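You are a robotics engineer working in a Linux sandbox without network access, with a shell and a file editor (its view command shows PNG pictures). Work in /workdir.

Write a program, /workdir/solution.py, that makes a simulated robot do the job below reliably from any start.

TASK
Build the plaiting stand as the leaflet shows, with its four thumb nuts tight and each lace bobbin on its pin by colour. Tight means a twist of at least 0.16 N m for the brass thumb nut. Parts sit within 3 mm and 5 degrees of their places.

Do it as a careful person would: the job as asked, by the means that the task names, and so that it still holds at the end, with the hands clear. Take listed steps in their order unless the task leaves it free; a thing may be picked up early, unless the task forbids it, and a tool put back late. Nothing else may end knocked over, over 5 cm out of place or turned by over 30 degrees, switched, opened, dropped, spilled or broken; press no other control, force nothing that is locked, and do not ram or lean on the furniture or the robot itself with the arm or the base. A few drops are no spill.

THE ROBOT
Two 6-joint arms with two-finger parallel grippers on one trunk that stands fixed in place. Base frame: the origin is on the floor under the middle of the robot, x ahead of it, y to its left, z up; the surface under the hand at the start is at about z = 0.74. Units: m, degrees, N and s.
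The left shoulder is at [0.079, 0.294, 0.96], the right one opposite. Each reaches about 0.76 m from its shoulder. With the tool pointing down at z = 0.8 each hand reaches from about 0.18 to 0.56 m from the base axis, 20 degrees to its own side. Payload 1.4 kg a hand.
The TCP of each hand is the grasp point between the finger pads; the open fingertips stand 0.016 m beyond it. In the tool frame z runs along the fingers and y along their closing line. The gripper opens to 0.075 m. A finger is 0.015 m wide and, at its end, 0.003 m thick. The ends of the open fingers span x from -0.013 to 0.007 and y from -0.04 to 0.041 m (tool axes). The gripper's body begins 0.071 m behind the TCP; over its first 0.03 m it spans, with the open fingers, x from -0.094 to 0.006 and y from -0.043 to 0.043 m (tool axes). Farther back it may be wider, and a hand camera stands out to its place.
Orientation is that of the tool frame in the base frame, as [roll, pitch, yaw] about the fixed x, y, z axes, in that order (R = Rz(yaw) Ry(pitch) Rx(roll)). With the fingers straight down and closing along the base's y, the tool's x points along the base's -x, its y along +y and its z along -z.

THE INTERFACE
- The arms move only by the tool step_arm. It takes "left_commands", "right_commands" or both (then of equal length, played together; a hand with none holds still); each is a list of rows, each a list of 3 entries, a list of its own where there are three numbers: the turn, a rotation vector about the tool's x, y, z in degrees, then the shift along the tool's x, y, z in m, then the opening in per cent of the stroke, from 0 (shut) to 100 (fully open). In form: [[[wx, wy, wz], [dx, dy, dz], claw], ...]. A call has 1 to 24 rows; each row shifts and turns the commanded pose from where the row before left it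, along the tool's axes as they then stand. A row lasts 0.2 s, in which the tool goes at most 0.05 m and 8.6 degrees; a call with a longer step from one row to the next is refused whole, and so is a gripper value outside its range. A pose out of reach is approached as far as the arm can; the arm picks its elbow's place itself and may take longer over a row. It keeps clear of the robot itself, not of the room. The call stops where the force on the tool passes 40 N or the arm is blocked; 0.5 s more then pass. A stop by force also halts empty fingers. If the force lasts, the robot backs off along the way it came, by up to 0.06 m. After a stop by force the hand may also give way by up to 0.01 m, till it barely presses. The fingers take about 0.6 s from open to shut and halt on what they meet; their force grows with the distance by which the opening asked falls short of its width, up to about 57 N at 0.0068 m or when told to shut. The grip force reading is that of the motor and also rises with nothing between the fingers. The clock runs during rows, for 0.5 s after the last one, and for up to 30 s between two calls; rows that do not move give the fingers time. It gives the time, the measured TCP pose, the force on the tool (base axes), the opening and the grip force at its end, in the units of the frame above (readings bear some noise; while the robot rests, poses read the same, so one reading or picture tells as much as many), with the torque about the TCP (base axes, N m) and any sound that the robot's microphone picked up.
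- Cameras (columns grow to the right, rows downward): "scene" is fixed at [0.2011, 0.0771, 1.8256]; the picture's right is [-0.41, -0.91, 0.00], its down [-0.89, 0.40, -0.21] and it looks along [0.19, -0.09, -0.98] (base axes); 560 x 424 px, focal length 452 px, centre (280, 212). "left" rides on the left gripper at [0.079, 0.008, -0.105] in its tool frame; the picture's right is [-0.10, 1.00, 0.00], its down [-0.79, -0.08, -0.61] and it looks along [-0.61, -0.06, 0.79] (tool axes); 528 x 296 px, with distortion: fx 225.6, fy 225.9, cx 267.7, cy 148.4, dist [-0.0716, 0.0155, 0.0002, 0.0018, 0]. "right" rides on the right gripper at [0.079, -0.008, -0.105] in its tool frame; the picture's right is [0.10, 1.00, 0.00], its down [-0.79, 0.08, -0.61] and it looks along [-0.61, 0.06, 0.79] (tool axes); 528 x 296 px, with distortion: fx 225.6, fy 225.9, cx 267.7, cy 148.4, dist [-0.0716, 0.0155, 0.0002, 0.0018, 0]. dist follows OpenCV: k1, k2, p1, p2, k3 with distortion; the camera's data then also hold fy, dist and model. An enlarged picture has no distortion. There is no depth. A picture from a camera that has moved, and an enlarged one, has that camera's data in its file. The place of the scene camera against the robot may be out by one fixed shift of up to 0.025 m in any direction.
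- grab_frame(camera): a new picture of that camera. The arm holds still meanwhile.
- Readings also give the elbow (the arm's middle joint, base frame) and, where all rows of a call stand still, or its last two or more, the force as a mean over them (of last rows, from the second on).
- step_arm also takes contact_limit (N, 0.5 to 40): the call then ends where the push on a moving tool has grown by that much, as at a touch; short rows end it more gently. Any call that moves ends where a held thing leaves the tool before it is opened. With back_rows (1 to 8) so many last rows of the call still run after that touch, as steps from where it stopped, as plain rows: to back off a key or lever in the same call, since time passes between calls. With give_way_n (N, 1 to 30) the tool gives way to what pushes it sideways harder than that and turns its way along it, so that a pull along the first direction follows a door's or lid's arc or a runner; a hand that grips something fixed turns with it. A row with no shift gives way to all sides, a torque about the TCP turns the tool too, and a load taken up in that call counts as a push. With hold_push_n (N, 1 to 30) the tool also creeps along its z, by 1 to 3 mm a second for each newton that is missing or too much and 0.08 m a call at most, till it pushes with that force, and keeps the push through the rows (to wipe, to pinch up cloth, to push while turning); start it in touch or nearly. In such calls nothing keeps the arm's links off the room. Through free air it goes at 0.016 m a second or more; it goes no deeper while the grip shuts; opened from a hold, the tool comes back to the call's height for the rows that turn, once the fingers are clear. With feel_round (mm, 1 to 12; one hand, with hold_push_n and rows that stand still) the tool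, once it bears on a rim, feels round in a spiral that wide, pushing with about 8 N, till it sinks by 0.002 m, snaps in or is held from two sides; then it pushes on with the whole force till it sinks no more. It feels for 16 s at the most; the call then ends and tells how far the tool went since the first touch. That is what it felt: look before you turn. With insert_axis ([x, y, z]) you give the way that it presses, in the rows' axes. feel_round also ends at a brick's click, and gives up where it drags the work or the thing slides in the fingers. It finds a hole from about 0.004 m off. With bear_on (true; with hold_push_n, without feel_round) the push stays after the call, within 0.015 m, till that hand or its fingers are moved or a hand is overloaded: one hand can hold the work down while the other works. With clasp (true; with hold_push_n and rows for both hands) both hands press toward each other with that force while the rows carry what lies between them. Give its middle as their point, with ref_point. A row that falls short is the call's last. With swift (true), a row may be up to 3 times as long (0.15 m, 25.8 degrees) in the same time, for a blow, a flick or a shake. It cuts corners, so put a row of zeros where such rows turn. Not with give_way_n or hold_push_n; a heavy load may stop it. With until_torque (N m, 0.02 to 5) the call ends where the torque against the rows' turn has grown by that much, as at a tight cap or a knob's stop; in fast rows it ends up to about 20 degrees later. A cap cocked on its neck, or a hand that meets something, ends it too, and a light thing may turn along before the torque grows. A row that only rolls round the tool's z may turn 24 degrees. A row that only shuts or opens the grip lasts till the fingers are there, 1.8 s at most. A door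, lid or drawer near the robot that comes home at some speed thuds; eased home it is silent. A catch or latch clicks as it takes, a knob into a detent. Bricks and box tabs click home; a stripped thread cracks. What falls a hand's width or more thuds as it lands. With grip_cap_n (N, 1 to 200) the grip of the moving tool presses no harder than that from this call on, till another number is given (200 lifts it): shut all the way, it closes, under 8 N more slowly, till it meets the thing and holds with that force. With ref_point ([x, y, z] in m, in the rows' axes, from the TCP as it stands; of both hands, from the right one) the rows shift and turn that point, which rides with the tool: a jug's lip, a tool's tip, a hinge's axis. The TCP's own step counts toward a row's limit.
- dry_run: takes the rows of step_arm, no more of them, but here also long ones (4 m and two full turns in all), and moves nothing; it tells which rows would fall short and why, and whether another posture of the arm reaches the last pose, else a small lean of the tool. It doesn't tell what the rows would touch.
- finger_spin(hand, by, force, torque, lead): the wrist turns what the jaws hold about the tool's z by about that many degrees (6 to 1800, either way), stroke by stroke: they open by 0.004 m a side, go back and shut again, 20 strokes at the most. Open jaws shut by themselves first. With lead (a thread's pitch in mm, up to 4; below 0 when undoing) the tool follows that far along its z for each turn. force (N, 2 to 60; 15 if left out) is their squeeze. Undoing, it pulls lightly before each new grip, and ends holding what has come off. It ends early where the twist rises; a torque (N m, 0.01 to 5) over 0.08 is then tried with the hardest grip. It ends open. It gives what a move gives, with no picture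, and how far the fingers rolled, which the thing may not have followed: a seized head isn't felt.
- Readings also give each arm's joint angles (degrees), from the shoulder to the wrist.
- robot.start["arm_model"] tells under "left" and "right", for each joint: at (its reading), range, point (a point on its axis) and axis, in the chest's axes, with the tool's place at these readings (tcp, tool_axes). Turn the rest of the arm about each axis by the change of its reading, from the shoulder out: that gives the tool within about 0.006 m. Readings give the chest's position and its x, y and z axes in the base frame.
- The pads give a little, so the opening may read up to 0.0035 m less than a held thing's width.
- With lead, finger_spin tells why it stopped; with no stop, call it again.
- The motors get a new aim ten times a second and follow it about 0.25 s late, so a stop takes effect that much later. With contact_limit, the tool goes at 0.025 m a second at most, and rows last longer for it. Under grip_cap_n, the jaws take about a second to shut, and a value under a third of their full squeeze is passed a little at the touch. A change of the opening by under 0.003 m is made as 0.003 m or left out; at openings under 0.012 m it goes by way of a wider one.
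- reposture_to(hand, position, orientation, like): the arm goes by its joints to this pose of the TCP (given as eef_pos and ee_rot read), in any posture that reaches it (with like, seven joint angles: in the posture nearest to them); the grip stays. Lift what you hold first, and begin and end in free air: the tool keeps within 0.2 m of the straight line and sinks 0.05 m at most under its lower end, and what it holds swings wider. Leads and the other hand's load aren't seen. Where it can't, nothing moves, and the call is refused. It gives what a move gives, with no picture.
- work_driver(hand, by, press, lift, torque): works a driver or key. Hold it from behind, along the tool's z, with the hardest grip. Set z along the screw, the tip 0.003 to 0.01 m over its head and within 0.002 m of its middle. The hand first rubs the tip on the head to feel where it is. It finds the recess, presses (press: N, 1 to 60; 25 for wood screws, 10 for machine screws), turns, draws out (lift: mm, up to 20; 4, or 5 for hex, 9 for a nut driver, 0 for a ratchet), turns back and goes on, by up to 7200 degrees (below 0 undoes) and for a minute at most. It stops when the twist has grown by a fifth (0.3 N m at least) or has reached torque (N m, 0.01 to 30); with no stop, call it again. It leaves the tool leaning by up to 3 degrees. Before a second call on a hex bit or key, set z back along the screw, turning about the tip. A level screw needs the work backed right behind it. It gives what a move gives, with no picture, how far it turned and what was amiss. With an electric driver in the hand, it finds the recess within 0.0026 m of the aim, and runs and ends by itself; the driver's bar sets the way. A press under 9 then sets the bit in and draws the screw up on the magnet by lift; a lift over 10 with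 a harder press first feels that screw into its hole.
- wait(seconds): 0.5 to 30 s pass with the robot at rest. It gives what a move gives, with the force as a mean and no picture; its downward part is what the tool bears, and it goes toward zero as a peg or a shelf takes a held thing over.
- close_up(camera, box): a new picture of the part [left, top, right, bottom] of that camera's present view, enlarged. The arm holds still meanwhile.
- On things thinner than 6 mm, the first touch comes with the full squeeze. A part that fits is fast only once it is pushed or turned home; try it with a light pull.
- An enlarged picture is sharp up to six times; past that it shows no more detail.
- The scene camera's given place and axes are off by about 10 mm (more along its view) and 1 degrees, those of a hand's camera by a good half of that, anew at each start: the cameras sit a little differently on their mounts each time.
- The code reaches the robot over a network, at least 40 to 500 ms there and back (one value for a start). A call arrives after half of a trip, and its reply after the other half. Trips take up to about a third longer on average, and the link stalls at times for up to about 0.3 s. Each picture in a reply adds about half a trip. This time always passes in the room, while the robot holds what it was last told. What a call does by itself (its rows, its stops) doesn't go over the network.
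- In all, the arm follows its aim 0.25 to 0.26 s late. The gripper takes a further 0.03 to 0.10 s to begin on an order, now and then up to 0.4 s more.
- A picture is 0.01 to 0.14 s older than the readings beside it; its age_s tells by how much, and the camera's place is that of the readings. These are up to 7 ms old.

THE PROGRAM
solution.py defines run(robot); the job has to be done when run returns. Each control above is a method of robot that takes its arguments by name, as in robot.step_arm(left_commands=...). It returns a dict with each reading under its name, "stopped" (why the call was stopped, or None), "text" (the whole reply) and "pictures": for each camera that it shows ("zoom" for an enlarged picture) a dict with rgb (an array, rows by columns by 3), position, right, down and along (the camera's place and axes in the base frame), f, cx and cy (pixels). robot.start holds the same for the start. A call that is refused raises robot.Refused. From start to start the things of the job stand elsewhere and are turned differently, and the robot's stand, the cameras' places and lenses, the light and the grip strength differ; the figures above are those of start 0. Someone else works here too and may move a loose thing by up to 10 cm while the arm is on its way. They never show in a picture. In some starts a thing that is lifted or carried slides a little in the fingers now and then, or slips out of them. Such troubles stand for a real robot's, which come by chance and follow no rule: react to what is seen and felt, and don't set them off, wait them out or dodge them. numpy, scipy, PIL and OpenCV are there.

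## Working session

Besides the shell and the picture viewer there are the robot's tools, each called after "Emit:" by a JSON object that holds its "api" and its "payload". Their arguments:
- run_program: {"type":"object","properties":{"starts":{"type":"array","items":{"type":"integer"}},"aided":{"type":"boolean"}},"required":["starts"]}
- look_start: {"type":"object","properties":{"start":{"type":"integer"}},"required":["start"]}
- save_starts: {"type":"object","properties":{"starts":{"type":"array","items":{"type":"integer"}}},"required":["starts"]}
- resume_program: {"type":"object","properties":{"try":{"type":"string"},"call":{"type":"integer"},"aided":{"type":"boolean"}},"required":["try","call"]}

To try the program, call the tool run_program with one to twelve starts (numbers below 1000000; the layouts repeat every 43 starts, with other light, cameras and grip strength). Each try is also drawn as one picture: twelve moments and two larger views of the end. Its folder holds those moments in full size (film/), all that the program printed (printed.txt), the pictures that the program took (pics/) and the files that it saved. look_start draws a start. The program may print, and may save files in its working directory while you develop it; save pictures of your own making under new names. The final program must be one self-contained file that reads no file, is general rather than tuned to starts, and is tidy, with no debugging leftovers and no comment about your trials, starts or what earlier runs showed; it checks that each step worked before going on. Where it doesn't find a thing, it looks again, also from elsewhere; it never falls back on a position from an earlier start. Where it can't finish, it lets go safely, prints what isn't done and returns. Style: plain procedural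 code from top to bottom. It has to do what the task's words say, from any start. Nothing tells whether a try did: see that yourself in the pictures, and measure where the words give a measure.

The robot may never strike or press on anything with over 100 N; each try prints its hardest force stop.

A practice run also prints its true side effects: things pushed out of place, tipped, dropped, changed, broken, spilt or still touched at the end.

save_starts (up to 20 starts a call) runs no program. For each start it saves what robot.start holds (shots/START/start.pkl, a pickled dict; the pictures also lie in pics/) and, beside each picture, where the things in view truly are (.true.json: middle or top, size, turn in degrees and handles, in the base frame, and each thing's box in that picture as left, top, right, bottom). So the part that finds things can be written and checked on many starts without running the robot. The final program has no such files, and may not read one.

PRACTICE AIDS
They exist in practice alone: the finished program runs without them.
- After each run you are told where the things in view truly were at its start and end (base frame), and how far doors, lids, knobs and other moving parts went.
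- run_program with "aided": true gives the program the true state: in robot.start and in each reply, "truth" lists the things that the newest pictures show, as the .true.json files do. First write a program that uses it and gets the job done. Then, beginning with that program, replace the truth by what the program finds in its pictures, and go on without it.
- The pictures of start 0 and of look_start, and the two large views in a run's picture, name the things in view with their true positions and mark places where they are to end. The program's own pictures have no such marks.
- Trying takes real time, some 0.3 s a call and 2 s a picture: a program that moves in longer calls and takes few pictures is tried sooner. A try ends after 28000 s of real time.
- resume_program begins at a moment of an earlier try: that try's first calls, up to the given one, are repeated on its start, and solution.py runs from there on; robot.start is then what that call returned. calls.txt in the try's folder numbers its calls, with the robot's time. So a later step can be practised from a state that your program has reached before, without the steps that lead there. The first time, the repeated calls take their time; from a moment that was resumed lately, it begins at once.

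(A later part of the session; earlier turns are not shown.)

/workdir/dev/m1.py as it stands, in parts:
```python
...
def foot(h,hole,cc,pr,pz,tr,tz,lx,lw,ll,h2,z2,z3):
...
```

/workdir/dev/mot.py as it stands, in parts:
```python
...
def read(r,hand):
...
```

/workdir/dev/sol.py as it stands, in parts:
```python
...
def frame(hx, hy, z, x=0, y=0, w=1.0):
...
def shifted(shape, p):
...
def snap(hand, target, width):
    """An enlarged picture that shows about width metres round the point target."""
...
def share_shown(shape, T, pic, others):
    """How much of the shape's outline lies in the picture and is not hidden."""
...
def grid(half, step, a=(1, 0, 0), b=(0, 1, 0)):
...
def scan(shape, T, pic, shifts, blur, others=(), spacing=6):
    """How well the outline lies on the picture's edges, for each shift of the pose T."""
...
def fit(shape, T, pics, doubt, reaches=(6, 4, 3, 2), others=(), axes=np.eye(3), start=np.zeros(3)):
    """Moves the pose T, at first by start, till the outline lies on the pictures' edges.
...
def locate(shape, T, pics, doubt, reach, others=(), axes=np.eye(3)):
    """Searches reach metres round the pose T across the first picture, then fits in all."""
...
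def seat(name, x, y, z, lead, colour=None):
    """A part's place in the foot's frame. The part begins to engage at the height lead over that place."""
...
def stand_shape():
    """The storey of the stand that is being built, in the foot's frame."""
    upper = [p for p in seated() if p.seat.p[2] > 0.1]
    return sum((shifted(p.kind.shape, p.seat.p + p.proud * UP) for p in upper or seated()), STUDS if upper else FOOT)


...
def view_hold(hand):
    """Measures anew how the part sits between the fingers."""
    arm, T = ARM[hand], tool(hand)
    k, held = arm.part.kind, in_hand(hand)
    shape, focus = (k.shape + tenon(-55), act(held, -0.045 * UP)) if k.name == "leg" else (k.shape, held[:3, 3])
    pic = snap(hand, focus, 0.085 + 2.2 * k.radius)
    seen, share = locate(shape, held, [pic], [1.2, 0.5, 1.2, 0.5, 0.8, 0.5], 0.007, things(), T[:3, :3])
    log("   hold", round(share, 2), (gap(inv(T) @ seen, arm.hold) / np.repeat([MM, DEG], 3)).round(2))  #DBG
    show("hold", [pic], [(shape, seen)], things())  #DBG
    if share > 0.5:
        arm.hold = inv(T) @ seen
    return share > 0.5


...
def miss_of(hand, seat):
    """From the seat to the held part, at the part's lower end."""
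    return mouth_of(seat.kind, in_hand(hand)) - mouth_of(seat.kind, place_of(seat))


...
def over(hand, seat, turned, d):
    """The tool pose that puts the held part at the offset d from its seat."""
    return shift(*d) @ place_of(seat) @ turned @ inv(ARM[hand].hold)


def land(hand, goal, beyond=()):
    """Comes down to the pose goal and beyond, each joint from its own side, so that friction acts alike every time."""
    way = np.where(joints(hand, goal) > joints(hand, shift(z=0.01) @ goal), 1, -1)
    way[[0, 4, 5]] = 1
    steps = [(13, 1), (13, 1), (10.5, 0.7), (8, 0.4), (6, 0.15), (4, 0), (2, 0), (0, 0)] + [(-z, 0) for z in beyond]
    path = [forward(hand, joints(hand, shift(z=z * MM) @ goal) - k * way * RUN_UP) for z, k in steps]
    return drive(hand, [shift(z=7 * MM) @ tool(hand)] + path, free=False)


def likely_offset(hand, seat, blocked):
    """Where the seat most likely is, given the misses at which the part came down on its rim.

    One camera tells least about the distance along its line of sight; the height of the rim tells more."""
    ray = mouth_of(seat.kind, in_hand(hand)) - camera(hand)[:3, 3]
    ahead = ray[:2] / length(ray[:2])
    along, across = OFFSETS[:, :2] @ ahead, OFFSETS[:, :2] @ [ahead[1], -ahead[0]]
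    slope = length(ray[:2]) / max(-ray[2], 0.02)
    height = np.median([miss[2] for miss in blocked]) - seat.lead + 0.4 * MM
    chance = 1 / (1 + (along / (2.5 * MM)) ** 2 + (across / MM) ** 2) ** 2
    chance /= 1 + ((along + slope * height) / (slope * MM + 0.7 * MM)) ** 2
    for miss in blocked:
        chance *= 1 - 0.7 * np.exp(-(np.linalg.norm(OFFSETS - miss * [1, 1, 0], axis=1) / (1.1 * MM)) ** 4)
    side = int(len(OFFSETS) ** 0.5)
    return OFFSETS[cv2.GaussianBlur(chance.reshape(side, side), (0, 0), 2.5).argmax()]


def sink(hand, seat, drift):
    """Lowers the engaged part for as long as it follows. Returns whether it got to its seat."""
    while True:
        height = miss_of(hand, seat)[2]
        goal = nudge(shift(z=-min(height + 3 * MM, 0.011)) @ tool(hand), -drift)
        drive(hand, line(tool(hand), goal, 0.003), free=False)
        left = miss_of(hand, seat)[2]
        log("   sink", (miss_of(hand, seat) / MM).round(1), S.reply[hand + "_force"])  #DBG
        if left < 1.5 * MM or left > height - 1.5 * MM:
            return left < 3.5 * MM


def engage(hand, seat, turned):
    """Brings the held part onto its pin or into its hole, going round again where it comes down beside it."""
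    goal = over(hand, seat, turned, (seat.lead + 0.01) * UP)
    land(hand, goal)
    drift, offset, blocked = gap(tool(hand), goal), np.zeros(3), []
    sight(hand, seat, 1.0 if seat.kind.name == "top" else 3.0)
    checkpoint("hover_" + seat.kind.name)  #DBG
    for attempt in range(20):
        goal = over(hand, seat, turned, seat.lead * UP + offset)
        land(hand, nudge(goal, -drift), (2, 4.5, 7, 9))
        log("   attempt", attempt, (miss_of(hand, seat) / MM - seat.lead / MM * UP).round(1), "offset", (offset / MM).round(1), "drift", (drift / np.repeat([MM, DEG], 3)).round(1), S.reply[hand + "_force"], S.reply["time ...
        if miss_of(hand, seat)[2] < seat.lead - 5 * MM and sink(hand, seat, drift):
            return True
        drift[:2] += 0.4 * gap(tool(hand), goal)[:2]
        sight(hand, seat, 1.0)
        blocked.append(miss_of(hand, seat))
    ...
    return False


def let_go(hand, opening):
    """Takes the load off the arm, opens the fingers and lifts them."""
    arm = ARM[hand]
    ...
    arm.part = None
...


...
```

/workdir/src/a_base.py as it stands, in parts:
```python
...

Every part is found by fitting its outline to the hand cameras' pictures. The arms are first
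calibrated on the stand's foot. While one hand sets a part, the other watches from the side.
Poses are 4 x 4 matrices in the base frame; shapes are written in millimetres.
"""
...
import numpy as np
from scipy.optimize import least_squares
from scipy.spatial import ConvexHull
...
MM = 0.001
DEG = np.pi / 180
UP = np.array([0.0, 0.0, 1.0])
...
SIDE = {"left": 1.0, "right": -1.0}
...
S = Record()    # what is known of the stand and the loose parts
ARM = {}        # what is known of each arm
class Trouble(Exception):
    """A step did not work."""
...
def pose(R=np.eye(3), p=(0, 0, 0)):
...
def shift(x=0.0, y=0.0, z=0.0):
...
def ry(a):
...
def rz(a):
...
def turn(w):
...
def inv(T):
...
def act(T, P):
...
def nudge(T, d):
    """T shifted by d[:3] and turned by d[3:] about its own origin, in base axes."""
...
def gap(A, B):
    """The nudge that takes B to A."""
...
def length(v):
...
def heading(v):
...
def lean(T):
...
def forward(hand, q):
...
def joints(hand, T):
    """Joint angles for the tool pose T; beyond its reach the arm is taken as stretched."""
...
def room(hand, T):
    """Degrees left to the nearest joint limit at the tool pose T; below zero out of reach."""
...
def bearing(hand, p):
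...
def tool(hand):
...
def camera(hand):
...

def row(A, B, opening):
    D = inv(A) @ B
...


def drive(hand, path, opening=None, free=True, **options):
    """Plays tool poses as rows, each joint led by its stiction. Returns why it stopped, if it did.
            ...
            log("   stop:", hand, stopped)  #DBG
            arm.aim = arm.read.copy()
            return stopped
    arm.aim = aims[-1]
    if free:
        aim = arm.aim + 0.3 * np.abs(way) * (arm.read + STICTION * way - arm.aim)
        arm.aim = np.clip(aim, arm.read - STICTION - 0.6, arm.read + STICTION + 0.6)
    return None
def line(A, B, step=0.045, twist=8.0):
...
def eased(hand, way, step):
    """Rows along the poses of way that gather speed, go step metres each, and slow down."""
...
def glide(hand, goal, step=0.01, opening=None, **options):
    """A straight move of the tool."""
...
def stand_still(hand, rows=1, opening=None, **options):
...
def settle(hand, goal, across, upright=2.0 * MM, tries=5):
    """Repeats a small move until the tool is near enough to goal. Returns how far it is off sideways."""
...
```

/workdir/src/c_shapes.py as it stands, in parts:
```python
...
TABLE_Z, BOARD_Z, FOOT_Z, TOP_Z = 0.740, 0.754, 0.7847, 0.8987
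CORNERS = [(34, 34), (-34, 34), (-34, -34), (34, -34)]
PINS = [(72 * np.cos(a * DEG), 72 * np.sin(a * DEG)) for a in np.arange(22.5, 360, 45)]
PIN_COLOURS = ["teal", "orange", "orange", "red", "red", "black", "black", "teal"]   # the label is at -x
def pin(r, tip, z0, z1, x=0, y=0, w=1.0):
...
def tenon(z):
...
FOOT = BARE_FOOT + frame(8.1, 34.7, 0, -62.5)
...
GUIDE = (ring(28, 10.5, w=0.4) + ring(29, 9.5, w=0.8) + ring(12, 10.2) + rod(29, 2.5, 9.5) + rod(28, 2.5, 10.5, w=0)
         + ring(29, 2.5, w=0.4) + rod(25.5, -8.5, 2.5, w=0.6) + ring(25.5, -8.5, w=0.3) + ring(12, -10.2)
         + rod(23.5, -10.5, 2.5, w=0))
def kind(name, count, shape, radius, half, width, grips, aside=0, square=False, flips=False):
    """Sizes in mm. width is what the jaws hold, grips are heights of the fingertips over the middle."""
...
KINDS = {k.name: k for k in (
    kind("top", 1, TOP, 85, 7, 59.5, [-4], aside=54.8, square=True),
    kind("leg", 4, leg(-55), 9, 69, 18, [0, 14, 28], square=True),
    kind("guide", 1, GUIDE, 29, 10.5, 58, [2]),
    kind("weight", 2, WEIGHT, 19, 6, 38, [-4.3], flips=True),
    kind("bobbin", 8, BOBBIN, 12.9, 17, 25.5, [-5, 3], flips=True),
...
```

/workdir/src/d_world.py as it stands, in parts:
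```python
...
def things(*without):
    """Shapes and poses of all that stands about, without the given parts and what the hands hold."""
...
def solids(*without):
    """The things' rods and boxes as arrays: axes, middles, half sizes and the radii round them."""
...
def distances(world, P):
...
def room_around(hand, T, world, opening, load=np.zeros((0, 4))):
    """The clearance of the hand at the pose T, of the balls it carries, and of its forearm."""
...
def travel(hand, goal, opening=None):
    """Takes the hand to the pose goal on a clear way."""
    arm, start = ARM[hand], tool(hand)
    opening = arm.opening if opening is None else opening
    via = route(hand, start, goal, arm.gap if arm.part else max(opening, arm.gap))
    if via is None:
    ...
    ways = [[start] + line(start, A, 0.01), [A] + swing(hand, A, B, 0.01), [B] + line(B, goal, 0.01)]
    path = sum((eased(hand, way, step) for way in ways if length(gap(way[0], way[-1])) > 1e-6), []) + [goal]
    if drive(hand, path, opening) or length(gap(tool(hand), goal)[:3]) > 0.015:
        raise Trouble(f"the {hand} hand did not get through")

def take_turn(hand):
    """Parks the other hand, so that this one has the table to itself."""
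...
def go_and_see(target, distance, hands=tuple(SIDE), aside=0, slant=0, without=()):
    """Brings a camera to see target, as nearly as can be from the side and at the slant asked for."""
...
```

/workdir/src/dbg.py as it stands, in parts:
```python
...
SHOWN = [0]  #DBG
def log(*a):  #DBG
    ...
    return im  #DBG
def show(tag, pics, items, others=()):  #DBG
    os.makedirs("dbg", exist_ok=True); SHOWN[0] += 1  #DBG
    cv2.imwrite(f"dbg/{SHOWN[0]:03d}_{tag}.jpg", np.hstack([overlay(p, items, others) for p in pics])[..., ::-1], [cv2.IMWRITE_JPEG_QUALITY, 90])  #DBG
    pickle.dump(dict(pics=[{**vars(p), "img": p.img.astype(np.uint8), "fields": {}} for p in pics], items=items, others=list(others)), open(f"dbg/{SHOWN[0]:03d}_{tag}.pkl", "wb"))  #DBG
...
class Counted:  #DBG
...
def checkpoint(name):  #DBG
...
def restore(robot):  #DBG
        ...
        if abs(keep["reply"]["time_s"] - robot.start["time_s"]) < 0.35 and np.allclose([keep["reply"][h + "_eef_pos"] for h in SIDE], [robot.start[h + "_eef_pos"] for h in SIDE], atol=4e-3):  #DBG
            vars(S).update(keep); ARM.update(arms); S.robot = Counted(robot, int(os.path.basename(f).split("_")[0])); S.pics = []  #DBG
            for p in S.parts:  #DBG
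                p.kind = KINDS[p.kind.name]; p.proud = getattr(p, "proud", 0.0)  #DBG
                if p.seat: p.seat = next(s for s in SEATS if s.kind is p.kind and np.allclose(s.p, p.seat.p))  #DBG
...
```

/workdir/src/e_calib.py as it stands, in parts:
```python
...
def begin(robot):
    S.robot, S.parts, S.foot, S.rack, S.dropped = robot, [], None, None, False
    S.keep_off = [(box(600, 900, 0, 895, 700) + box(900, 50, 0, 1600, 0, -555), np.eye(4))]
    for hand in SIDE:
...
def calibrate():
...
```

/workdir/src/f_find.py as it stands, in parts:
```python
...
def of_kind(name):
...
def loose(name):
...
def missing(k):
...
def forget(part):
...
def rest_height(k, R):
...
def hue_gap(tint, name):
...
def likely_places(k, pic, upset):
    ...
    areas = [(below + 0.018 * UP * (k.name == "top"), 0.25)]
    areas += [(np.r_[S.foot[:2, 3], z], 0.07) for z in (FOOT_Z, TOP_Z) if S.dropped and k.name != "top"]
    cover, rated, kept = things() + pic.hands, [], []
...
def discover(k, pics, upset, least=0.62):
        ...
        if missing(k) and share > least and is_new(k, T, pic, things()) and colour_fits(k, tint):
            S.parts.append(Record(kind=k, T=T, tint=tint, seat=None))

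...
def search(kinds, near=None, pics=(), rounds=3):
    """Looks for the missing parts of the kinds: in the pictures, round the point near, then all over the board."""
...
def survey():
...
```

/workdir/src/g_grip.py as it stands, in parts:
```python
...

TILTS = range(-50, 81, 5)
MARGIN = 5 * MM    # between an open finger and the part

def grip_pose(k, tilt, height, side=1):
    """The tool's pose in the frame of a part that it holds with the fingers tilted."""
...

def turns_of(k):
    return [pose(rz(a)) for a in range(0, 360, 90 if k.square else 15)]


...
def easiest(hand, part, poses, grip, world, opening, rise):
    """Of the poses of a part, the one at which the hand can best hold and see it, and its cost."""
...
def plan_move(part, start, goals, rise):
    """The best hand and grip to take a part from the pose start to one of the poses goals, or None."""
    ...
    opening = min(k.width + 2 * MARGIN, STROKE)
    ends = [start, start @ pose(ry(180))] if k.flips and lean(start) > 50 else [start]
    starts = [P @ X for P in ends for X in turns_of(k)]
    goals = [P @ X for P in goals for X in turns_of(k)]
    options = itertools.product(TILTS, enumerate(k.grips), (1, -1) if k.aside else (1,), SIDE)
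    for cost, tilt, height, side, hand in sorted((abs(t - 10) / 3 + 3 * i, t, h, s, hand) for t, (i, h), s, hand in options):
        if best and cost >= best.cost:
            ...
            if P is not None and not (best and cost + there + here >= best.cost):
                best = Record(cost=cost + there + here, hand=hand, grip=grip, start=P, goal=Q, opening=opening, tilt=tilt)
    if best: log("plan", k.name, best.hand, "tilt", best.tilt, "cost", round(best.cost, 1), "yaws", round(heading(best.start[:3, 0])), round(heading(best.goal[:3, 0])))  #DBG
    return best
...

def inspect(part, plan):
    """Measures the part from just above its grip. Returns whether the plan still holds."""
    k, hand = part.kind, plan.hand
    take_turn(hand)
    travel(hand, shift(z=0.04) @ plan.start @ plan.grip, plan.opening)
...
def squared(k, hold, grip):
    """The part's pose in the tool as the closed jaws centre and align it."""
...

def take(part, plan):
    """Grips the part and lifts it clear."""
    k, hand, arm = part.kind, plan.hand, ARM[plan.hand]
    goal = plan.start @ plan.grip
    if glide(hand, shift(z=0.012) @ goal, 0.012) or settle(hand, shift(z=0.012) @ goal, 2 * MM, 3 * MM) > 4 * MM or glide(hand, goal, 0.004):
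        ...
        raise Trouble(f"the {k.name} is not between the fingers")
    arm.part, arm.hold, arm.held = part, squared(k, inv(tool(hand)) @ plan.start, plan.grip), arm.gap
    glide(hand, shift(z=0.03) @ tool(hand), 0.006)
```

View /tmp/a.png

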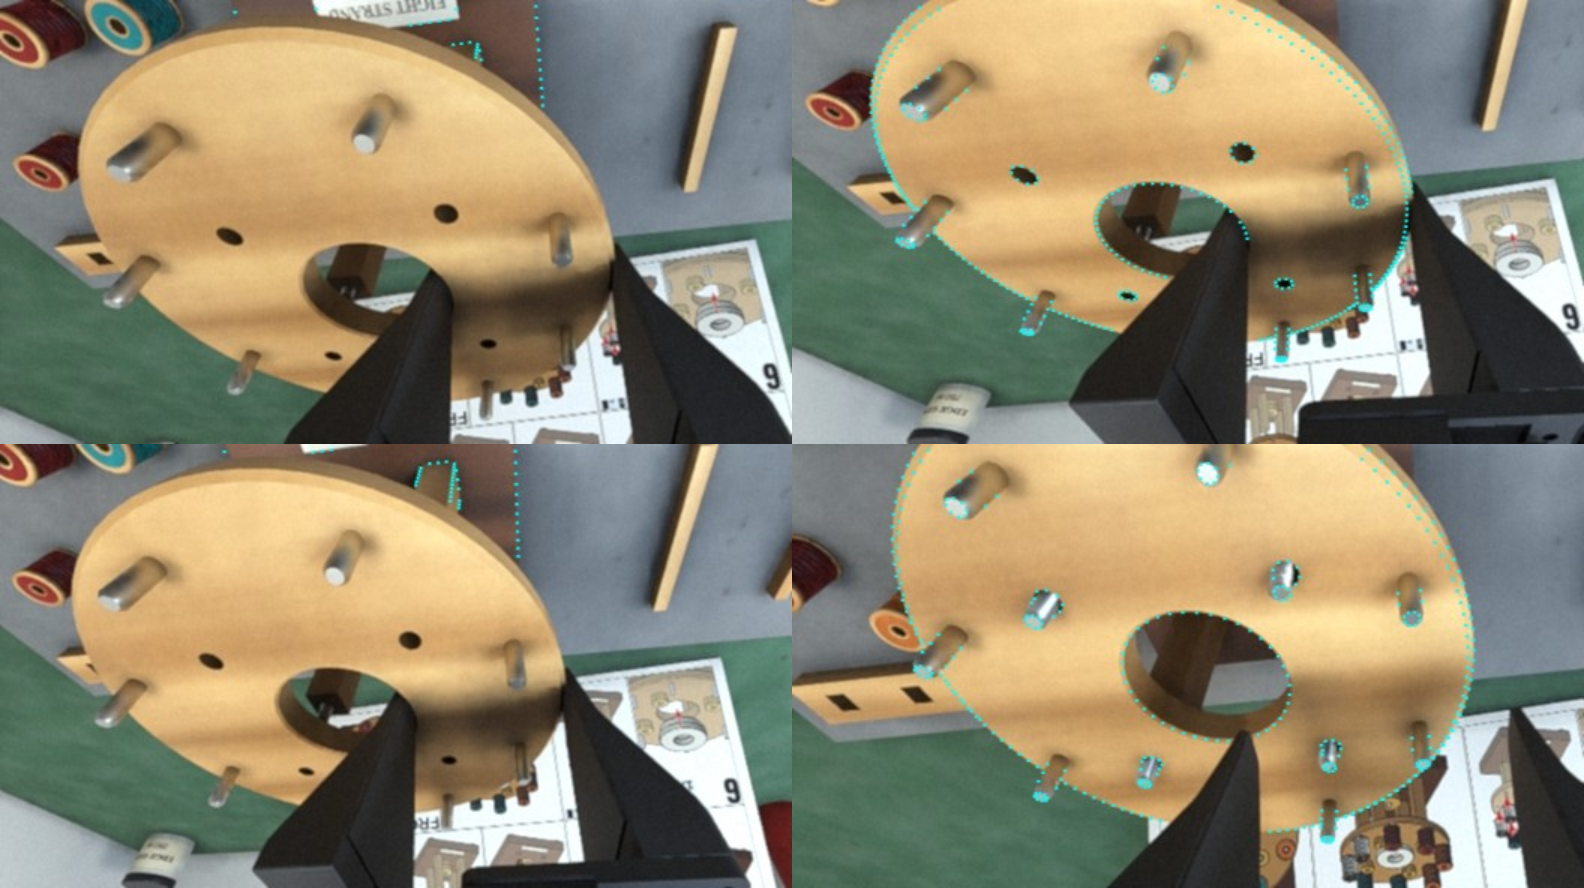

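```bash
cd /workdir/src; python3 - <<'E'
def sub(f,a,b):
    s=open(f).read(); assert s.count(a)==1,(f,a,s.count(a)); open(f,'w').write(s.replace(a,b))
sub('a_base.py','''Every part is found by fitting its outline to the hand cameras' pictures. The arms are first
calibrated on the stand's foot. While one hand sets a part, the other watches from the side.
''','''Every part is found by fitting its outline to the hand cameras' pictures. The arms are first
calibrated on the stand's foot. One hand works at a time, while the other is parked.
''')
sub('a_base.py','from scipy.optimize import least_squares','from scipy.optimize import least_squares, linear_sum_assignment')
sub('a_base.py','''            arm.aim = arm.read.copy()
            return stopped
''','''            arm.aim = arm.read.copy()
        if arm.part and not holds(hand):
            raise Trouble(f"the {arm.part.kind.name} has left the fingers")
        if stopped:
            return stopped
''')
sub('a_base.py','''def row(A, B, opening):''','''def holds(hand):
    """Whether the fingers still stand as far apart as when they took their part."""
    return ARM[hand].gap > ARM[hand].held - 5 * MM


def row(A, B, opening):''')
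sub('c_shapes.py','kind("guide", 1, GUIDE, 29, 10.5, 58, [2])','kind("guide", 1, GUIDE, 29, 10.5, 58, [3.3])')
sub('d_world.py','''    opening = arm.opening if opening is None else opening
    via =''','''    opening = arm.opening if opening is None or arm.part else opening
    via =''')
sub('d_world.py','''    path = sum((eased(hand, way, step) for way in ways if length(gap(way[0], way[-1])) > 1e-6), []) + [goal]
    if drive(hand, path, opening) or length(gap(tool(hand), goal)[:3]) > 0.015:
        raise''','''    up, across, down = (eased(hand, way, step) if length(gap(way[0], way[-1])) > 1e-6 else [] for way in ways)
    if up and opening > arm.opening:
        stopped = drive(hand, up) or drive(hand, across + down + [goal], opening)
    else:
        stopped = drive(hand, up + across + down + [goal], opening)
    if stopped or length(gap(tool(hand), goal)[:3]) > 0.015:
        raise''')
sub('g_grip.py','''def turns_of(k):
    return [pose(rz(a)) for a in range(0, 360, 90 if k.square else 15)]
''','''def turns(k, T):
    """The poses in which a part looks the same as at T."""
    return [T @ pose(rz(a)) for a in range(0, 360, 90 if k.square else 15)]
''')
sub('g_grip.py','''    ends = [start, start @ pose(ry(180))] if k.flips and lean(start) > 50 else [start]
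    starts = [P @ X for P in ends for X in turns_of(k)]
    goals = [P @ X for P in goals for X in turns_of(k)]
    options = itertools.product(TILTS, enumerate(k.grips), (1, -1) if k.aside else (1,), SIDE)
''','''    starts = turns(k, start) + turns(k, start @ pose(ry(180))) * (k.flips and lean(start) > 50)
    tilts = range(-50, 81, 5) if lean(start) < 50 else range(30, 136, 5)
    options = itertools.product(tilts, enumerate(k.grips), (1, -1) if k.aside else (1,), SIDE)
''')
sub('g_grip.py','TILTS = range(-50, 81, 5)\n','')
sub('g_grip.py','''                best = Record(cost=cost + there + here, hand=hand, grip=grip, start=P, goal=Q, opening=opening, tilt=tilt)
''','''                best = Record(cost=cost + there + here, part=part, hand=hand, grip=grip, start=P, goal=Q, opening=opening)
                best.tilt = tilt  #DBG
''')
sub('g_grip.py','''def inspect(part, plan):
    """Measures the part from just above its grip. Returns whether the plan still holds."""
    k, hand = part.kind, plan.hand
''','''def inspect(plan):
    """Measures the part from just above its grip. Returns whether the plan still holds."""
    part, k, hand = plan.part, plan.part.kind, plan.hand
''')
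sub('g_grip.py','''def take(part, plan):
    """Grips the part and lifts it clear."""
    k, hand, arm = part.kind, plan.hand, ARM[plan.hand]
''','''def take(plan):
    """Grips the part and lifts it clear."""
    k, hand, arm = plan.part.kind, plan.hand, ARM[plan.hand]
''')
sub('g_grip.py','''    arm.part, arm.hold, arm.held = part, squared(k, inv(tool(hand)) @ plan.start, plan.grip), arm.gap
''','''    arm.part, arm.plan, arm.held = plan.part, plan, arm.gap
    arm.hold = squared(k, inv(tool(hand)) @ plan.start, plan.grip)
''')
sub('e_calib.py','''    S.robot, S.parts, S.foot, S.rack, S.dropped = robot, [], None, None, False
''','''    S.robot, S.parts, S.foot, S.rack, S.dropped = robot, [], None, None, None
''')
sub('f_find.py','if S.dropped and k.name != "top"]','if S.dropped is not None and k.name != "top"]')
sub('f_find.py','seat=None))','seat=None, tight=False))')
E
cat > h_place.py <<'E'


# ---------------------------------------------------------------- measuring the stand and the held part

def seat_for(name, x, y, z, lead, rest=0, colour=None):
    """A part's place in the foot's frame. Over that place it engages at the height lead and slides down to rest."""
    return Record(kind=KINDS[name], p=np.array([x, y, z]) * MM, lead=lead * MM, rest=rest * MM, colour=colour)


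STUDS = sum((pin(2.95, 2.05, 114, 124, x, y) for x, y in CORNERS), [])
SEATS = ([seat_for("weight", 0, 0, z + 6, 30.2 - z) for z in (0, 12)]
         + [seat_for("leg", x, y, 55, 14) for x, y in CORNERS]
         + [seat_for("top", 0, 0, 107, 24)]
         + [seat_for("nut", x, y, 120, 10, rest=6) for x, y in CORNERS]
         + [seat_for("guide", 0, 0, 111.5, 13)]
         + [seat_for("bobbin", x, y, 131, 18, colour=c) for (x, y), c in zip(PINS, PIN_COLOURS)])


def seated():
    return [p for p in S.parts if p.seat]


def place_of(seat):
    return S.foot @ shift(*seat.p)


def in_hand(hand):
    return tool(hand) @ ARM[hand].hold


def stand_shape():
    """The storey of the stand that is being built, in the foot's frame."""
    upper = [p for p in seated() if p.seat.p[2] > 0.1]
    return sum((shifted(p.kind.shape, p.seat.p) for p in upper or seated()), STUDS if upper else FOOT)


def loose_things():
    held = [(arm.part.kind.shape, in_hand(hand)) for hand, arm in ARM.items() if arm.part]
    return held + [(p.kind.shape, p.T) for p in S.parts if not p.seat and all(p is not arm.part for arm in ARM.values())]


def move_stand(T):
    S.foot = T
    for p in seated():
        p.T = place_of(p.seat)


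def fit_stand(pic, doubt):
    """Measures anew where the stand is; doubt is how far it may be off, in mm. Returns whether it was seen."""
    shape, cover = stand_shape(), loose_things()
    known = S.foot if doubt < 2 else pose(rz(heading(S.foot[:3, 0])), [*S.foot[:2, 3], FOOT_Z])
    T, share = locate(shape, known, [pic], doubt * np.array([1, 1, 0.5, 0.1, 0.1, 0.4]), 3 * doubt * MM, cover)
    log("   stand", doubt, round(share, 2), round(share_shown(shape, T, pic, cover), 2), (gap(T, S.foot) / np.repeat([MM, DEG], 3)).round(2))  #DBG
    show("stand", [pic], [(shape, T)], cover)  #DBG
    if share > 0.48:
        move_stand(T)
    return share > 0.48


def seek_stand(pic):
    """Looks for the stand in a wide picture, as far round as it may have been moved."""
    shape, cover, shifts, found = stand_shape(), loose_things(), grid(0.125, 0.005), []
    for yaw in range(-44, 45, 4):
        T = pose(rz(heading(S.foot[:3, 0]) + yaw), [*S.foot[:2, 3], FOOT_Z])
        scores = scan(shape, T, pic, shifts, 3.0, spacing=9)
        found.append((scores.max(), shift(*shifts[scores.argmax()]) @ T))
    fits = [fit(shape, T, [pic], [10, 10, 2, 0.4, 0.4, 4], (10, 7, 5, 3, 2, 2), cover) for _, T in sorted(found, key=lambda f: -f[0])[:6]]
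    T, share = max(fits, key=lambda f: f[1])
    log("   seek stand", round(share, 2), (gap(T, S.foot) / np.repeat([MM, DEG], 3)).round(1))  #DBG
    show("seek", [pic], [(shape, T)], cover)  #DBG
    seen = share > 0.55 and share_shown(shape, T, pic, cover) > 0.3
    if seen:
        move_stand(T)
    return seen


def view_stand(hand, at, doubt):
    """Measures the stand in a picture round the point at, and returns that picture."""
    pic = snap(hand, at, 0.27)
    if fit_stand(pic, doubt) or fit_stand(pic, 4.0):
        return pic
    seek_stand(snap(hand, at, 0.6))
    raise Trouble("the stand is not where it was")


def view_hold(hand):
    """Measures anew how the part sits between the fingers."""
    arm, T = ARM[hand], tool(hand)
    k, held = arm.part.kind, in_hand(hand)
    shape, focus = (k.shape + tenon(-55), act(held, -0.045 * UP)) if k.name == "leg" else (k.shape, held[:3, 3])
    pic = snap(hand, focus, 0.085 + 2.2 * k.radius)
    seen, share = locate(shape, held, [pic], [1.2, 0.5, 1.2, 0.5, 0.8, 0.5], 0.007, things(), T[:3, :3])
    log("   hold", round(share, 2), round(share_shown(shape, seen, pic, things()), 2), (gap(inv(T) @ seen, arm.hold) / np.repeat([MM, DEG], 3)).round(2))  #DBG
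    show("hold", [pic], [(shape, seen)], things())  #DBG
    if share > 0.5:
        arm.hold = inv(T) @ seen


def mouth_of(k, T):
    return act(T, -k.half * UP)


def miss_of(hand, seat):
    """From the seat to the held part, at the part's lower end."""
    return mouth_of(seat.kind, in_hand(hand)) - mouth_of(seat.kind, place_of(seat))


def is_in_place(part, pic, height=0.0):
    """Whether the picture shows the part on its seat, or that much above it."""
    k, T, cover = part.kind, shift(z=height) @ place_of(part.seat), things(part)
    seen, share = locate(k.shape, T, [pic], [0.7, 0.7, 3, 1, 1, 2], 3 * MM, cover)
    miss = gap(seen, T)
    log("   in place?", k.name, round(share, 2), round(share_shown(k.shape, T, pic, cover), 2), (miss / np.repeat([MM, DEG], 3)).round(1))  #DBG
    show("placed", [pic], [(k.shape, seen)], cover)  #DBG
    return share > 0.5 and length(miss[:2]) < 2.5 * MM and abs(miss[2]) < 2.5 * MM


# ---------------------------------------------------------------- setting a part on the stand

RUN_UP = np.array([0.6, 1.0, 1.2, 1.2, 1.2, 1.0])   # degrees from which each joint comes in
OFFSETS = grid(6 * MM, 0.3 * MM)                    # where the seat may be, from where it is seen


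def over(hand, seat, turned, d):
    """The tool pose that puts the held part at the offset d from its seat."""
    return shift(*d) @ place_of(seat) @ turned @ inv(ARM[hand].hold)


def land(hand, goal, beyond=()):
    """Comes down to the pose goal and beyond, each joint from its own side, so that friction acts alike every time."""
    way = np.where(joints(hand, goal) > joints(hand, shift(z=0.01) @ goal), 1, -1)
    way[[0, 4, 5]] = 1
    steps = [(13, 1), (13, 1), (10.5, 0.7), (8, 0.4), (6, 0.15), (4, 0), (2, 0), (0, 0)] + [(-z, 0) for z in beyond]
    path = [forward(hand, joints(hand, shift(z=z * MM) @ goal) - k * way * RUN_UP) for z, k in steps]
    if drive(hand, [shift(z=7 * MM) @ tool(hand)] + path, free=False):
        raise Trouble(f"the {hand} hand is blocked")


def likely_offset(hand, seat, blocked):
    """Where the seat most likely is, given the misses at which the part came down on its rim.

    One camera tells least about the distance along its line of sight; the height of the rim tells more."""
    ray = mouth_of(seat.kind, in_hand(hand)) - camera(hand)[:3, 3]
    ahead = ray[:2] / length(ray[:2])
    along, across = OFFSETS[:, :2] @ ahead, OFFSETS[:, :2] @ [ahead[1], -ahead[0]]
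    slope = length(ray[:2]) / max(-ray[2], 0.02)
    height = np.median([miss[2] for miss in blocked]) - seat.lead + 0.4 * MM
    chance = 1 / (1 + (along / (2.5 * MM)) ** 2 + (across / MM) ** 2) ** 2
    chance /= 1 + ((along + slope * height) / (slope * MM + 0.7 * MM)) ** 2
    for miss in blocked:
        chance *= 1 - 0.7 * np.exp(-(np.linalg.norm(OFFSETS - miss * [1, 1, 0], axis=1) / (1.1 * MM)) ** 4)
    side = int(len(OFFSETS) ** 0.5)
    return OFFSETS[cv2.GaussianBlur(chance.reshape(side, side), (0, 0), 2.5).argmax()]


def sink(hand, seat, drift):
    """Lowers the engaged part for as long as it follows. Returns whether it got to its seat."""
    while True:
        height = miss_of(hand, seat)[2]
        goal = nudge(shift(z=-min(height + 3 * MM, 0.011)) @ tool(hand), -drift)
        drive(hand, line(tool(hand), goal, 0.003), free=False)
        left = miss_of(hand, seat)[2]
        log("   sink", (miss_of(hand, seat) / MM).round(1), S.reply[hand + "_force"])  #DBG
        if left < 1.5 * MM or left > height - 1.5 * MM:
            return left < 3.5 * MM


def on_thread(hand, seat):
    """Whether the held nut is seen where its stud's thread begins."""
    miss, ray = miss_of(hand, seat) - seat.rest * UP, in_hand(hand)[:3, 3] - camera(hand)[:3, 3]
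    along = miss @ ray / length(ray)
    log("      thread", round(along / MM, 1), round(length(miss - along * ray / length(ray)) / MM, 1))  #DBG
    return abs(along) < 3.3 * MM and length(miss - along * ray / length(ray)) < 1.3 * MM


def look_past_top(hand, seat, turned):
    """The held top hides the stand, so the stand is measured with the arm swung aside."""
    goal = over(hand, seat, turned, (seat.lead + 0.02) * UP)
    q, centre = joints(hand, goal), place_of(seat)[:2, 3]
    q[0] += 0.09 / length(centre - ARM[hand].base[:2]) / DEG * SIDE[hand] * np.sign(bearing(hand, goal[:3, 3]) - bearing(hand, centre))
    travel(hand, shift(z=5 * MM) @ forward(hand, q))
    land(hand, forward(hand, q))
    view_stand(hand, place_of(seat)[:3, 3] - 0.02 * UP, 3.0)


def engage(hand, seat, turned):
    """Brings the held part onto its pin or into its hole, going round again where it comes down beside it."""
    hides, mouth = seat.kind.name == "top", mouth_of(seat.kind, place_of(seat))
    if hides:
        look_past_top(hand, seat, turned)
    travel(hand, over(hand, seat, turned, (seat.lead + 0.02) * UP))
    goal = over(hand, seat, turned, (seat.lead + 0.01) * UP)
    land(hand, goal)
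    drift, offset, blocked = gap(tool(hand), goal), np.zeros(3), []
    if not hides:
        view_stand(hand, mouth, 3.0)
    view_hold(hand)
    checkpoint("hover_" + seat.kind.name)  #DBG
    for attempt in range(16):
        goal = over(hand, seat, turned, seat.lead * UP + offset)
        land(hand, nudge(goal, -drift), (2, 4.5, 7, 9))
        log("   attempt", attempt, (miss_of(hand, seat) / MM - seat.lead / MM * UP).round(1), "offset", (offset / MM).round(1), "drift", (drift / np.repeat([MM, DEG], 3)).round(1), S.reply[hand + "_force"], S.reply["time_s"])  #DBG
        if not seat.rest and miss_of(hand, seat)[2] < seat.lead - 5 * MM and sink(hand, seat, drift):
            return True
        drift[:2] += 0.4 * gap(tool(hand), goal)[:2]
        if not hides:
            view_stand(hand, mouth, 1.0)
        view_hold(hand)
        log("      seen", (miss_of(hand, seat) / MM - seat.lead / MM * UP).round(1))  #DBG
        if seat.rest and on_thread(hand, seat):
            return True
        blocked.append(miss_of(hand, seat))
        offset = likely_offset(hand, seat, blocked)
    return False


def let_go(hand):
    """Takes the load off the arm, opens the fingers and lifts them."""
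    arm = ARM[hand]
    drive(hand, [tool(hand)], free=False)
    stand_still(hand, 1, arm.plan.opening)
    arm.part = None
    glide(hand, shift(z=0.04) @ tool(hand), 0.008)


def lose(part, near):
    forget(part)
    S.dropped = np.array([*near[:2], BOARD_Z])


def confirm(part, hand=None, height=0.0):
    """Checks that the part is on its seat: from where the hand is, and if in doubt from elsewhere."""
    p = part.T[:3, 3]
    if hand and is_in_place(part, view_stand(hand, p, 2.0), height):
        return
    for aside in (0, 45, -45):
        hand = go_and_see(p + part.kind.half * UP, 0.17, aside=aside, slant=15, without=(part,))
        if is_in_place(part, view_stand(hand, p, 3.0), height):
            return
    lose(part, p)
    raise Trouble(f"the {part.kind.name} is not on its seat")


def set_down(plan, seat):
    """Sets the held part on its seat, with another turn of the hand where it does not go in."""
    part, hand, arm = plan.part, plan.hand, ARM[plan.hand]
    shunned = []
    for _ in range(3):
        goals = [T for T in turns(part.kind, place_of(seat)) if all(length(gap(T, X)[3:]) > 25 * DEG for X in shunned)]
        choices = (easiest(hand, part, g, plan.grip, solids(), plan.opening, seat.lead + 0.02)[1] for g in (goals, shunned))
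        goal = next((T for T in choices if T is not None), None)
        if goal is None:
            break
        try:
            if engage(hand, seat, inv(place_of(seat)) @ goal):
                let_go(hand)
                part.seat, part.T = seat, place_of(seat)
                return confirm(part, hand, seat.rest)
            shunned.append(goal)
        except Trouble as trouble:
            if not (arm.part and holds(hand)):
                raise
            print("Trying again:", trouble)
        glide(hand, shift(z=0.02) @ tool(hand))
    raise Trouble(f"the {part.kind.name} does not go onto its seat")


# ---------------------------------------------------------------- putting a part down for a new grip

def put_down(hand, T):
    """Puts the held part down at the pose T, feeling round it where the part rests too high."""
    part, goal = ARM[hand].part, T @ inv(ARM[hand].hold)
    travel(hand, shift(z=0.03) @ goal)
    for d in sorted(grid(4 * MM, 2 * MM), key=length):
        land(hand, shift(*d) @ shift(z=0.01) @ goal, (3, 6, 9, 11, 13))
        if tool(hand)[2, 3] < goal[2, 3] + 6 * MM:
            break
    part.T = in_hand(hand)
    if lean(T) < 50:
        part.T = pose(rz(heading(T[:3, 0])), part.T[:3, 3] + (part.kind.half - rest_height(part.kind, T)) * UP)
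    let_go(hand)


def free_spots(part):
    """Places on the board with room all round, the handiest first."""
    k, world, spots = part.kind, solids(part), []
    board = act(S.rack, grid(0.4, 0.02) + [-0.13, 0.226, 0])
    inner = np.abs(act(inv(S.rack), board) - [-0.13, 0.226, 0]) < [0.138, 0.333, 1]
    high = [v[world[1][:, 2] + world[2][:, 2] > BOARD_Z + MM] for v in world]
    for p in sorted(board[inner.all(1)], key=lambda p: length(p[:2] - [0.33, 0])):
        if p[0] > 0.25 and distances(high, p[None] + 2 * MM * UP).min() > max(k.radius, k.half) + 0.025:
            spots += [p] * all(length(p - q) > 0.05 for q in spots)
    return spots


def plan_relay(part, seat):
    """A move that leaves the part better placed for its seat: upright if that can be done, else lying as it does."""
    k, spots = part.kind, free_spots(part)
    if k.radius > k.half / 2:
        goals = turns(k, place_of(seat))
        handy = (p for p in spots[:12] if plan_move(part, shift(*p + k.half * UP), goals, seat.lead + 0.02))
        handy = list(itertools.islice(handy, 4))
        slopes = np.linspace(0, 0.65 * heading([k.half, k.radius]), 3)
    else:
        handy, slopes = [], []
    for places, slope in [(handy, s) for s in slopes] + [(spots[:4], 90)] * (lean(part.T) > 50):
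        attitude = [rz(yaw) @ ry(slope) for yaw in range(0, 360, 15)]
        plan = plan_move(part, part.T, [pose(R, p + rest_height(k, R) * UP) for p in places for R in attitude], 0.04)
        if plan:
            return plan
    return None
E
cat > i_nuts.py <<'E'


# ---------------------------------------------------------------- tightening the thumb nuts

NUT_OPENING = 0.035
SNUG, TIGHT = 0.15, 0.28    # N m as read, which includes the wrist's friction


def round_nut(nut, grip, yaw):
    return pose(rz(yaw), nut.T[:3, 3]) @ grip


def plan_strokes(nut):
    """The hand, grip and yaws of the widest clockwise stroke round a nut."""
    world, best = solids(nut), None
    for tilt, hand in itertools.product(range(15, 56, 5), sorted(SIDE, key=lambda h: length(nut.T[:3, 3] - ARM[h].base))):
        grip = shift(-3 * MM) @ grip_pose(nut.kind, tilt, -1.5 * MM)

        def possible(yaw):
            T = round_nut(nut, grip, yaw)
            return (min(room(hand, T), room(hand, shift(z=0.02) @ T)) > 7 and joints(hand, T)[2] > 42
                    and room_around(hand, T, world, NUT_OPENING) > 3 * MM)

        if best and best.worth >= 120 - tilt:
            break
        for usable, yaws in itertools.groupby(bearing(hand, nut.T[:3, 3]) + np.arange(80, -81, -5), possible):
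            yaws = list(yaws)
            worth = min(yaws[0] - yaws[-1], 120) - tilt
            if usable and len(yaws) > 4 and (best is None or worth > best.worth):
                spare = max(0, (yaws[0] - yaws[-1] - 120) / 2)
                best = Record(worth=worth, hand=hand, grip=grip, first=yaws[0] - spare, last=yaws[-1] + spare)
                best.tilt = tilt  #DBG
    if best is None:
        raise Trouble("a thumb nut is out of reach for turning")
    log("strokes", best.hand, best.tilt, round(best.first), round(best.last))  #DBG
    return best


def arc(nut, plan, first, last, down=0.0):
    poses = [shift(z=-down) @ round_nut(nut, plan.grip, yaw) for yaw in np.linspace(first, last, 25)]
    return eased(plan.hand, poses, 0.047)


def twist(hand):
    """The torque by which the nut resists a clockwise turn."""
    return S.reply[hand + "_moment"][2]


def stroke(nut, plan, down):
    """Grips the nut and turns it, in small steps once it resists. Returns the yaw reached and whether it is tight."""
    hand, arm = plan.hand, ARM[plan.hand]
    stopped = drive(hand, arc(nut, plan, plan.first, plan.last, down), 0.0, free=False, until_torque=SNUG)
    yaw = plan.first - (plan.first - heading(-tool(hand)[:3, 0]) + 30) % 360 + 30
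    log("   stroke", round(yaw), (np.r_[gap(tool(hand), round_nut(nut, plan.grip, yaw))[:3] @ rz(yaw)] / MM).round(1), S.reply[hand + "_force"], twist(hand), arm.gap, S.reply["time_s"])  #DBG
    twists = []
    while stopped and yaw > plan.last + 3 and arm.gap > 0.015 and (len(twists) < 5 or max(twists[-2:]) > 0.1):
        yaw -= 3
        drive(hand, [round_nut(nut, plan.grip, yaw)], free=False)
        twists.append(twist(hand))
        log("      step", round(yaw), twists[-1], arm.gap)  #DBG
        if len(twists) > 1 and min(twists[-2:]) > TIGHT - 0.04 and twists[-1] > TIGHT:
            return yaw, True
    if not 0.015 < arm.gap < 0.024:
        raise Trouble("the nut is not between the fingers")
    return yaw, False


def tighten(nut):
    """Runs the nut down its stud and tightens it, stroke by stroke."""
    plan = plan_strokes(nut)
    hand, start = plan.hand, lambda: round_nut(nut, plan.grip, plan.first)
    take_turn(hand)
    travel(hand, shift(z=0.03) @ start(), NUT_OPENING)
    view_stand(hand, nut.T[:3, 3], 3.0)
    glide(hand, start(), 0.005)
    for n in range(int(5000 / (plan.first - plan.last))):
        if n % 4 == 1:
            view_stand(hand, nut.T[:3, 3], 3.0)
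        settle(hand, start(), 2.5 * MM, 2 * MM, 2)
        yaw, tight = stroke(nut, plan, 2 * MM if n < 4 else 0.0)
        if tight:
            drive(hand, [round_nut(nut, plan.grip, yaw + 6)], free=False)
            stand_still(hand, 1, NUT_OPENING)
            glide(hand, shift(z=0.04) @ tool(hand), 0.008)
            confirm(nut, hand)
            nut.tight = True
            return
        drive(hand, arc(nut, plan, yaw, plan.first), NUT_OPENING)
    raise Trouble("a thumb nut turns without getting tight")
E
cat > j_job.py <<'E'


# ---------------------------------------------------------------- the job

def colour_of(bobbin):
    bobbins = of_kind("bobbin")
    _, pins = linear_sum_assignment([[hue_gap(b.tint, c) for c in PIN_COLOURS] for b in bobbins])
    return next(PIN_COLOURS[n] for b, n in zip(bobbins, pins) if b is bobbin)


def parts_for(seat):
    return [p for p in loose(seat.kind.name) if seat.colour is None or colour_of(p) == seat.colour]


def part_on(seat):
    return next((p for p in seated() if p.seat is seat), None)


def is_done(seat):
    part = part_on(seat)
    return part is not None and (not seat.rest or part.tight)


def choose(seat):
    """The best plan for bringing a part to the seat, and whether it leads there directly."""
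    if missing(seat.kind) and (S.dropped is not None or not parts_for(seat)):
        search([seat.kind], S.dropped)
        S.dropped = None
    if not parts_for(seat):
        raise Trouble(f"a {seat.kind.name} is not to be found")
    fair = [p for p in parts_for(seat) if lean(p.T) < 35 or seat.kind.name == "leg"]
    plans = [plan_move(p, p.T, turns(p.kind, place_of(seat)), seat.lead + 0.02) for p in fair]
    if any(plans):
        return min(filter(None, plans), key=lambda plan: plan.cost), True
    for part in parts_for(seat):
        plan = plan_relay(part, seat)
        if plan:
            return plan, False
    raise Trouble(f"no way is open to take a {seat.kind.name}")


def fetch(seat):
    """One move of a part: onto the seat, or to a place from where it can be taken there."""
    plan, direct = choose(seat)
    if inspect(plan) and any(p is plan.part for p in parts_for(seat)):
        take(plan)
        if direct:
            set_down(plan, seat)
        else:
            put_down(plan.hand, plan.goal)


def free_hands():
    """Leaves both hands empty: a held part goes back to where it came from, a lost one is noted."""
    for hand, arm in ARM.items():
        if arm.part and holds(hand):
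            try:
                put_down(hand, arm.plan.start)
            except Trouble as trouble:
                print("Putting back:", trouble)
        if arm.part and not holds(hand):
            lose(arm.part, in_hand(hand)[:3, 3])
            arm.part = None
        if not arm.part and arm.opening < 5 * MM:
            arm.aim = arm.read.copy()
            stand_still(hand, 1, arm.gap + 2 * MARGIN)


def work_on(seat):
    """Fills the seat, beginning anew where a step does not work."""
    for _ in range(8):
        try:
            if part_on(seat) is None:
                fetch(seat)
            if part_on(seat) and seat.rest:
                checkpoint("placed_nut")  #DBG
                tighten(part_on(seat))
            if is_done(seat):
                checkpoint("set_" + seat.kind.name)  #DBG
                return
        except Trouble as trouble:
            print("Trying again:", trouble)
            log("TROUBLE", trouble)  #DBG
            checkpoint("trouble")  #DBG
            free_hands()
    raise Trouble(f"a {seat.kind.name} could not be fitted")


def open_seats():
    """The seats still to be filled, in the leaflet's order; among those of one step the far ones come first."""
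    steps = [s.kind.name for s in SEATS]
    far = lambda s: min(length(place_of(s)[:2, 3] - arm.base[:2]) for arm in ARM.values())
    return sorted((s for s in SEATS if not is_done(s)), key=lambda s: (steps.index(s.kind.name), s.p[2], -far(s)))


def run(robot):
    robot = Counted(robot)  #DBG
    resumed = restore(robot.robot)  #DBG
    if not resumed:  #DBG
      begin(robot)  #DBG
      calibrate()  #DBG
      survey()  #DBG
      checkpoint("survey")  #DBG
    try:
        if resumed: resume()  #DBG
        while open_seats():
            work_on(open_seats()[0])
        print("The stand is built.")
    except Trouble as trouble:
        print("Stopped:", trouble)
    for hand in SIDE:
        take_turn(hand)
E
cat >> dbg.py <<'E'
def resume():  #DBG
    for hand, arm in ARM.items():  #DBG
        if arm.part and holds(hand):  #DBG
            try: set_down(arm.plan, open_seats()[0])  #DBG
            except Trouble as t: log("TROUBLE", t)  #DBG
    free_hands()  #DBG
E
python3 - <<'E'
def sub(f,a,b):
    s=open(f).read(); assert s.count(a)==1,(f,a,s.count(a)); open(f,'w').write(s.replace(a,b))
sub('dbg.py','p.proud = getattr(p, "proud", 0.0)','p.tight = getattr(p, "tight", False)')
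sub('dbg.py','''S.pics = []  #DBG''','''S.dropped = None if S.dropped is False else S.dropped  #DBG''')
sub('dbg.py','''def show(tag, pics, items, others=()):  #DBG
    os.makedirs("dbg", exist_ok=True); SHOWN[0] += 1  #DBG
''','''def show(tag, pics, items, others=()):  #DBG
    os.makedirs("dbg", exist_ok=True); SHOWN[0] += 1  #DBG
''')
E
python3 build.py; df -h /workdir | tail -1; du -sh /workdir/runs; du -sh /workdir/runs/025_start17/*
```

```text
1820 lines
/dev/vda        252G  2.3G   79G   3% /
768M	/workdir/runs
8.0K	/workdir/runs/025_start17/calls.txt
9.2M	/workdir/runs/025_start17/ck
31M	/workdir/runs/025_start17/dbg
2.7M	/workdir/runs/025_start17/film
1.4M	/workdir/runs/025_start17/film.png
12K	/workdir/runs/025_start17/log.txt
14M	/workdir/runs/025_start17/pics
0	/workdir/runs/025_start17/printed.txt
64K	/workdir/runs/025_start17/solution.py
```

```bash
cd /workdir; cat dev/t7.py | head -20; cat > dev/t11.py <<'E'
import sys,pickle,time; sys.path.insert(0,'/workdir/dev')
import sol; from sol import *
sol.log=lambda *a: print(*a)
def load(f):
    keep,arms=pickle.load(open(f,'rb')); vars(S).update(keep); ARM.update(arms); S.dropped=None
    for p in S.parts:
        p.kind=KINDS[p.kind.name]; p.tight=getattr(p,'tight',False)
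        if p.seat: p.seat=next(s for s in SEATS if s.kind is p.kind and np.allclose(s.p,p.seat.p))
if __name__=='__main__':
  for f in sys.argv[1:]:
    load(f)
    while open_seats():
        st=open_seats()[0]; t=time.time()
        plan,direct=choose(st); print('==',st.kind.name,st.colour,direct,plan.hand,plan.tilt,round(plan.cost,1),round(time.time()-t,1))
        if direct:
            plan.part.seat=st; plan.part.T=place_of(st); plan.part.tight=True
            if st.rest: t=time.time(); plan_strokes(plan.part); print(round(time.time()-t,1))
        else: plan.part.T=pose(p=[*plan.goal[:2,3],BOARD_Z+st.kind.half]) if lean(plan.goal)<50 else plan.goal
E
python3 dev/t11.py runs/025_start17/ck/265_set_top.pkl runs/018_start7/ck/68_survey.pkl | grep -v '^plan'
```

```text
from shapefit import *
import glob,sol
sol.log=print
def load(f):
    keep,arms=pickle.load(open(f,'rb')); ARM.update(arms); vars(S).update(keep)
    for p in S.parts: p.kind=KINDS[p.kind.name]
if __name__=='__main__':
  load(glob.glob(f'/workdir/runs/011_start{sys.argv[1]}/ck/*')[0])
  todo=list(SEATS)
  for name in ('weight','leg','top','nut','guide','bobbin'):
    seats=[s for s in SEATS if s.kind.name==name]
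    if name!='weight': seats.sort(key=lambda s:-min(length(place_of(s)[:2,3]-a.base[:2]) for a in ARM.values()))
    for st in seats:
        t0=time.time(); part=loose(name)[0]
        plan=plan_move(part,part.T,[place_of(st)],st.lead+0.02)
        if plan is None: print('NO PLAN',name,part.T[:3,3],place_of(st)[:3,3])
        part.seat=st; part.T=place_of(st)
    print(round(time.time()-t0,1),'s')Traceback (most recent call last):
  File "/workdir/dev/t11.py", line 14, in <module>
    plan,direct=choose(st); print('==',st.kind.name,st.colour,direct,plan.hand,plan.tilt,round(plan.cost,1),round(time.time()-t,1))
                ~~~~~~^^^^
  File "/workdir/dev/sol.py", line 1693, in choose
    plans = [plan_move(p, p.T, turns(p.kind, place_of(seat)), seat.lead + 0.02) for p in fair]
             ~~~~~~~~~^^^^^^^^^^^^^^^^^^^^^^^^^^^^^^^^^^^^^^^^^^^^^^^^^^^^^^^^^
  File "/workdir/dev/sol.py", line 1180, in plan_move
    starts = turns(k, start) + turns(k, start @ pose(ry(180))) * (k.flips and lean(start) > 50)
                               ~~~~~~~~~~~~~~~~~~~~~~~~~~~~~~~~^~~~~~~~~~~~~~~~~~~~~~~~~~~~~~~~
TypeError: can't multiply sequence by non-int of type 'numpy.bool'
```

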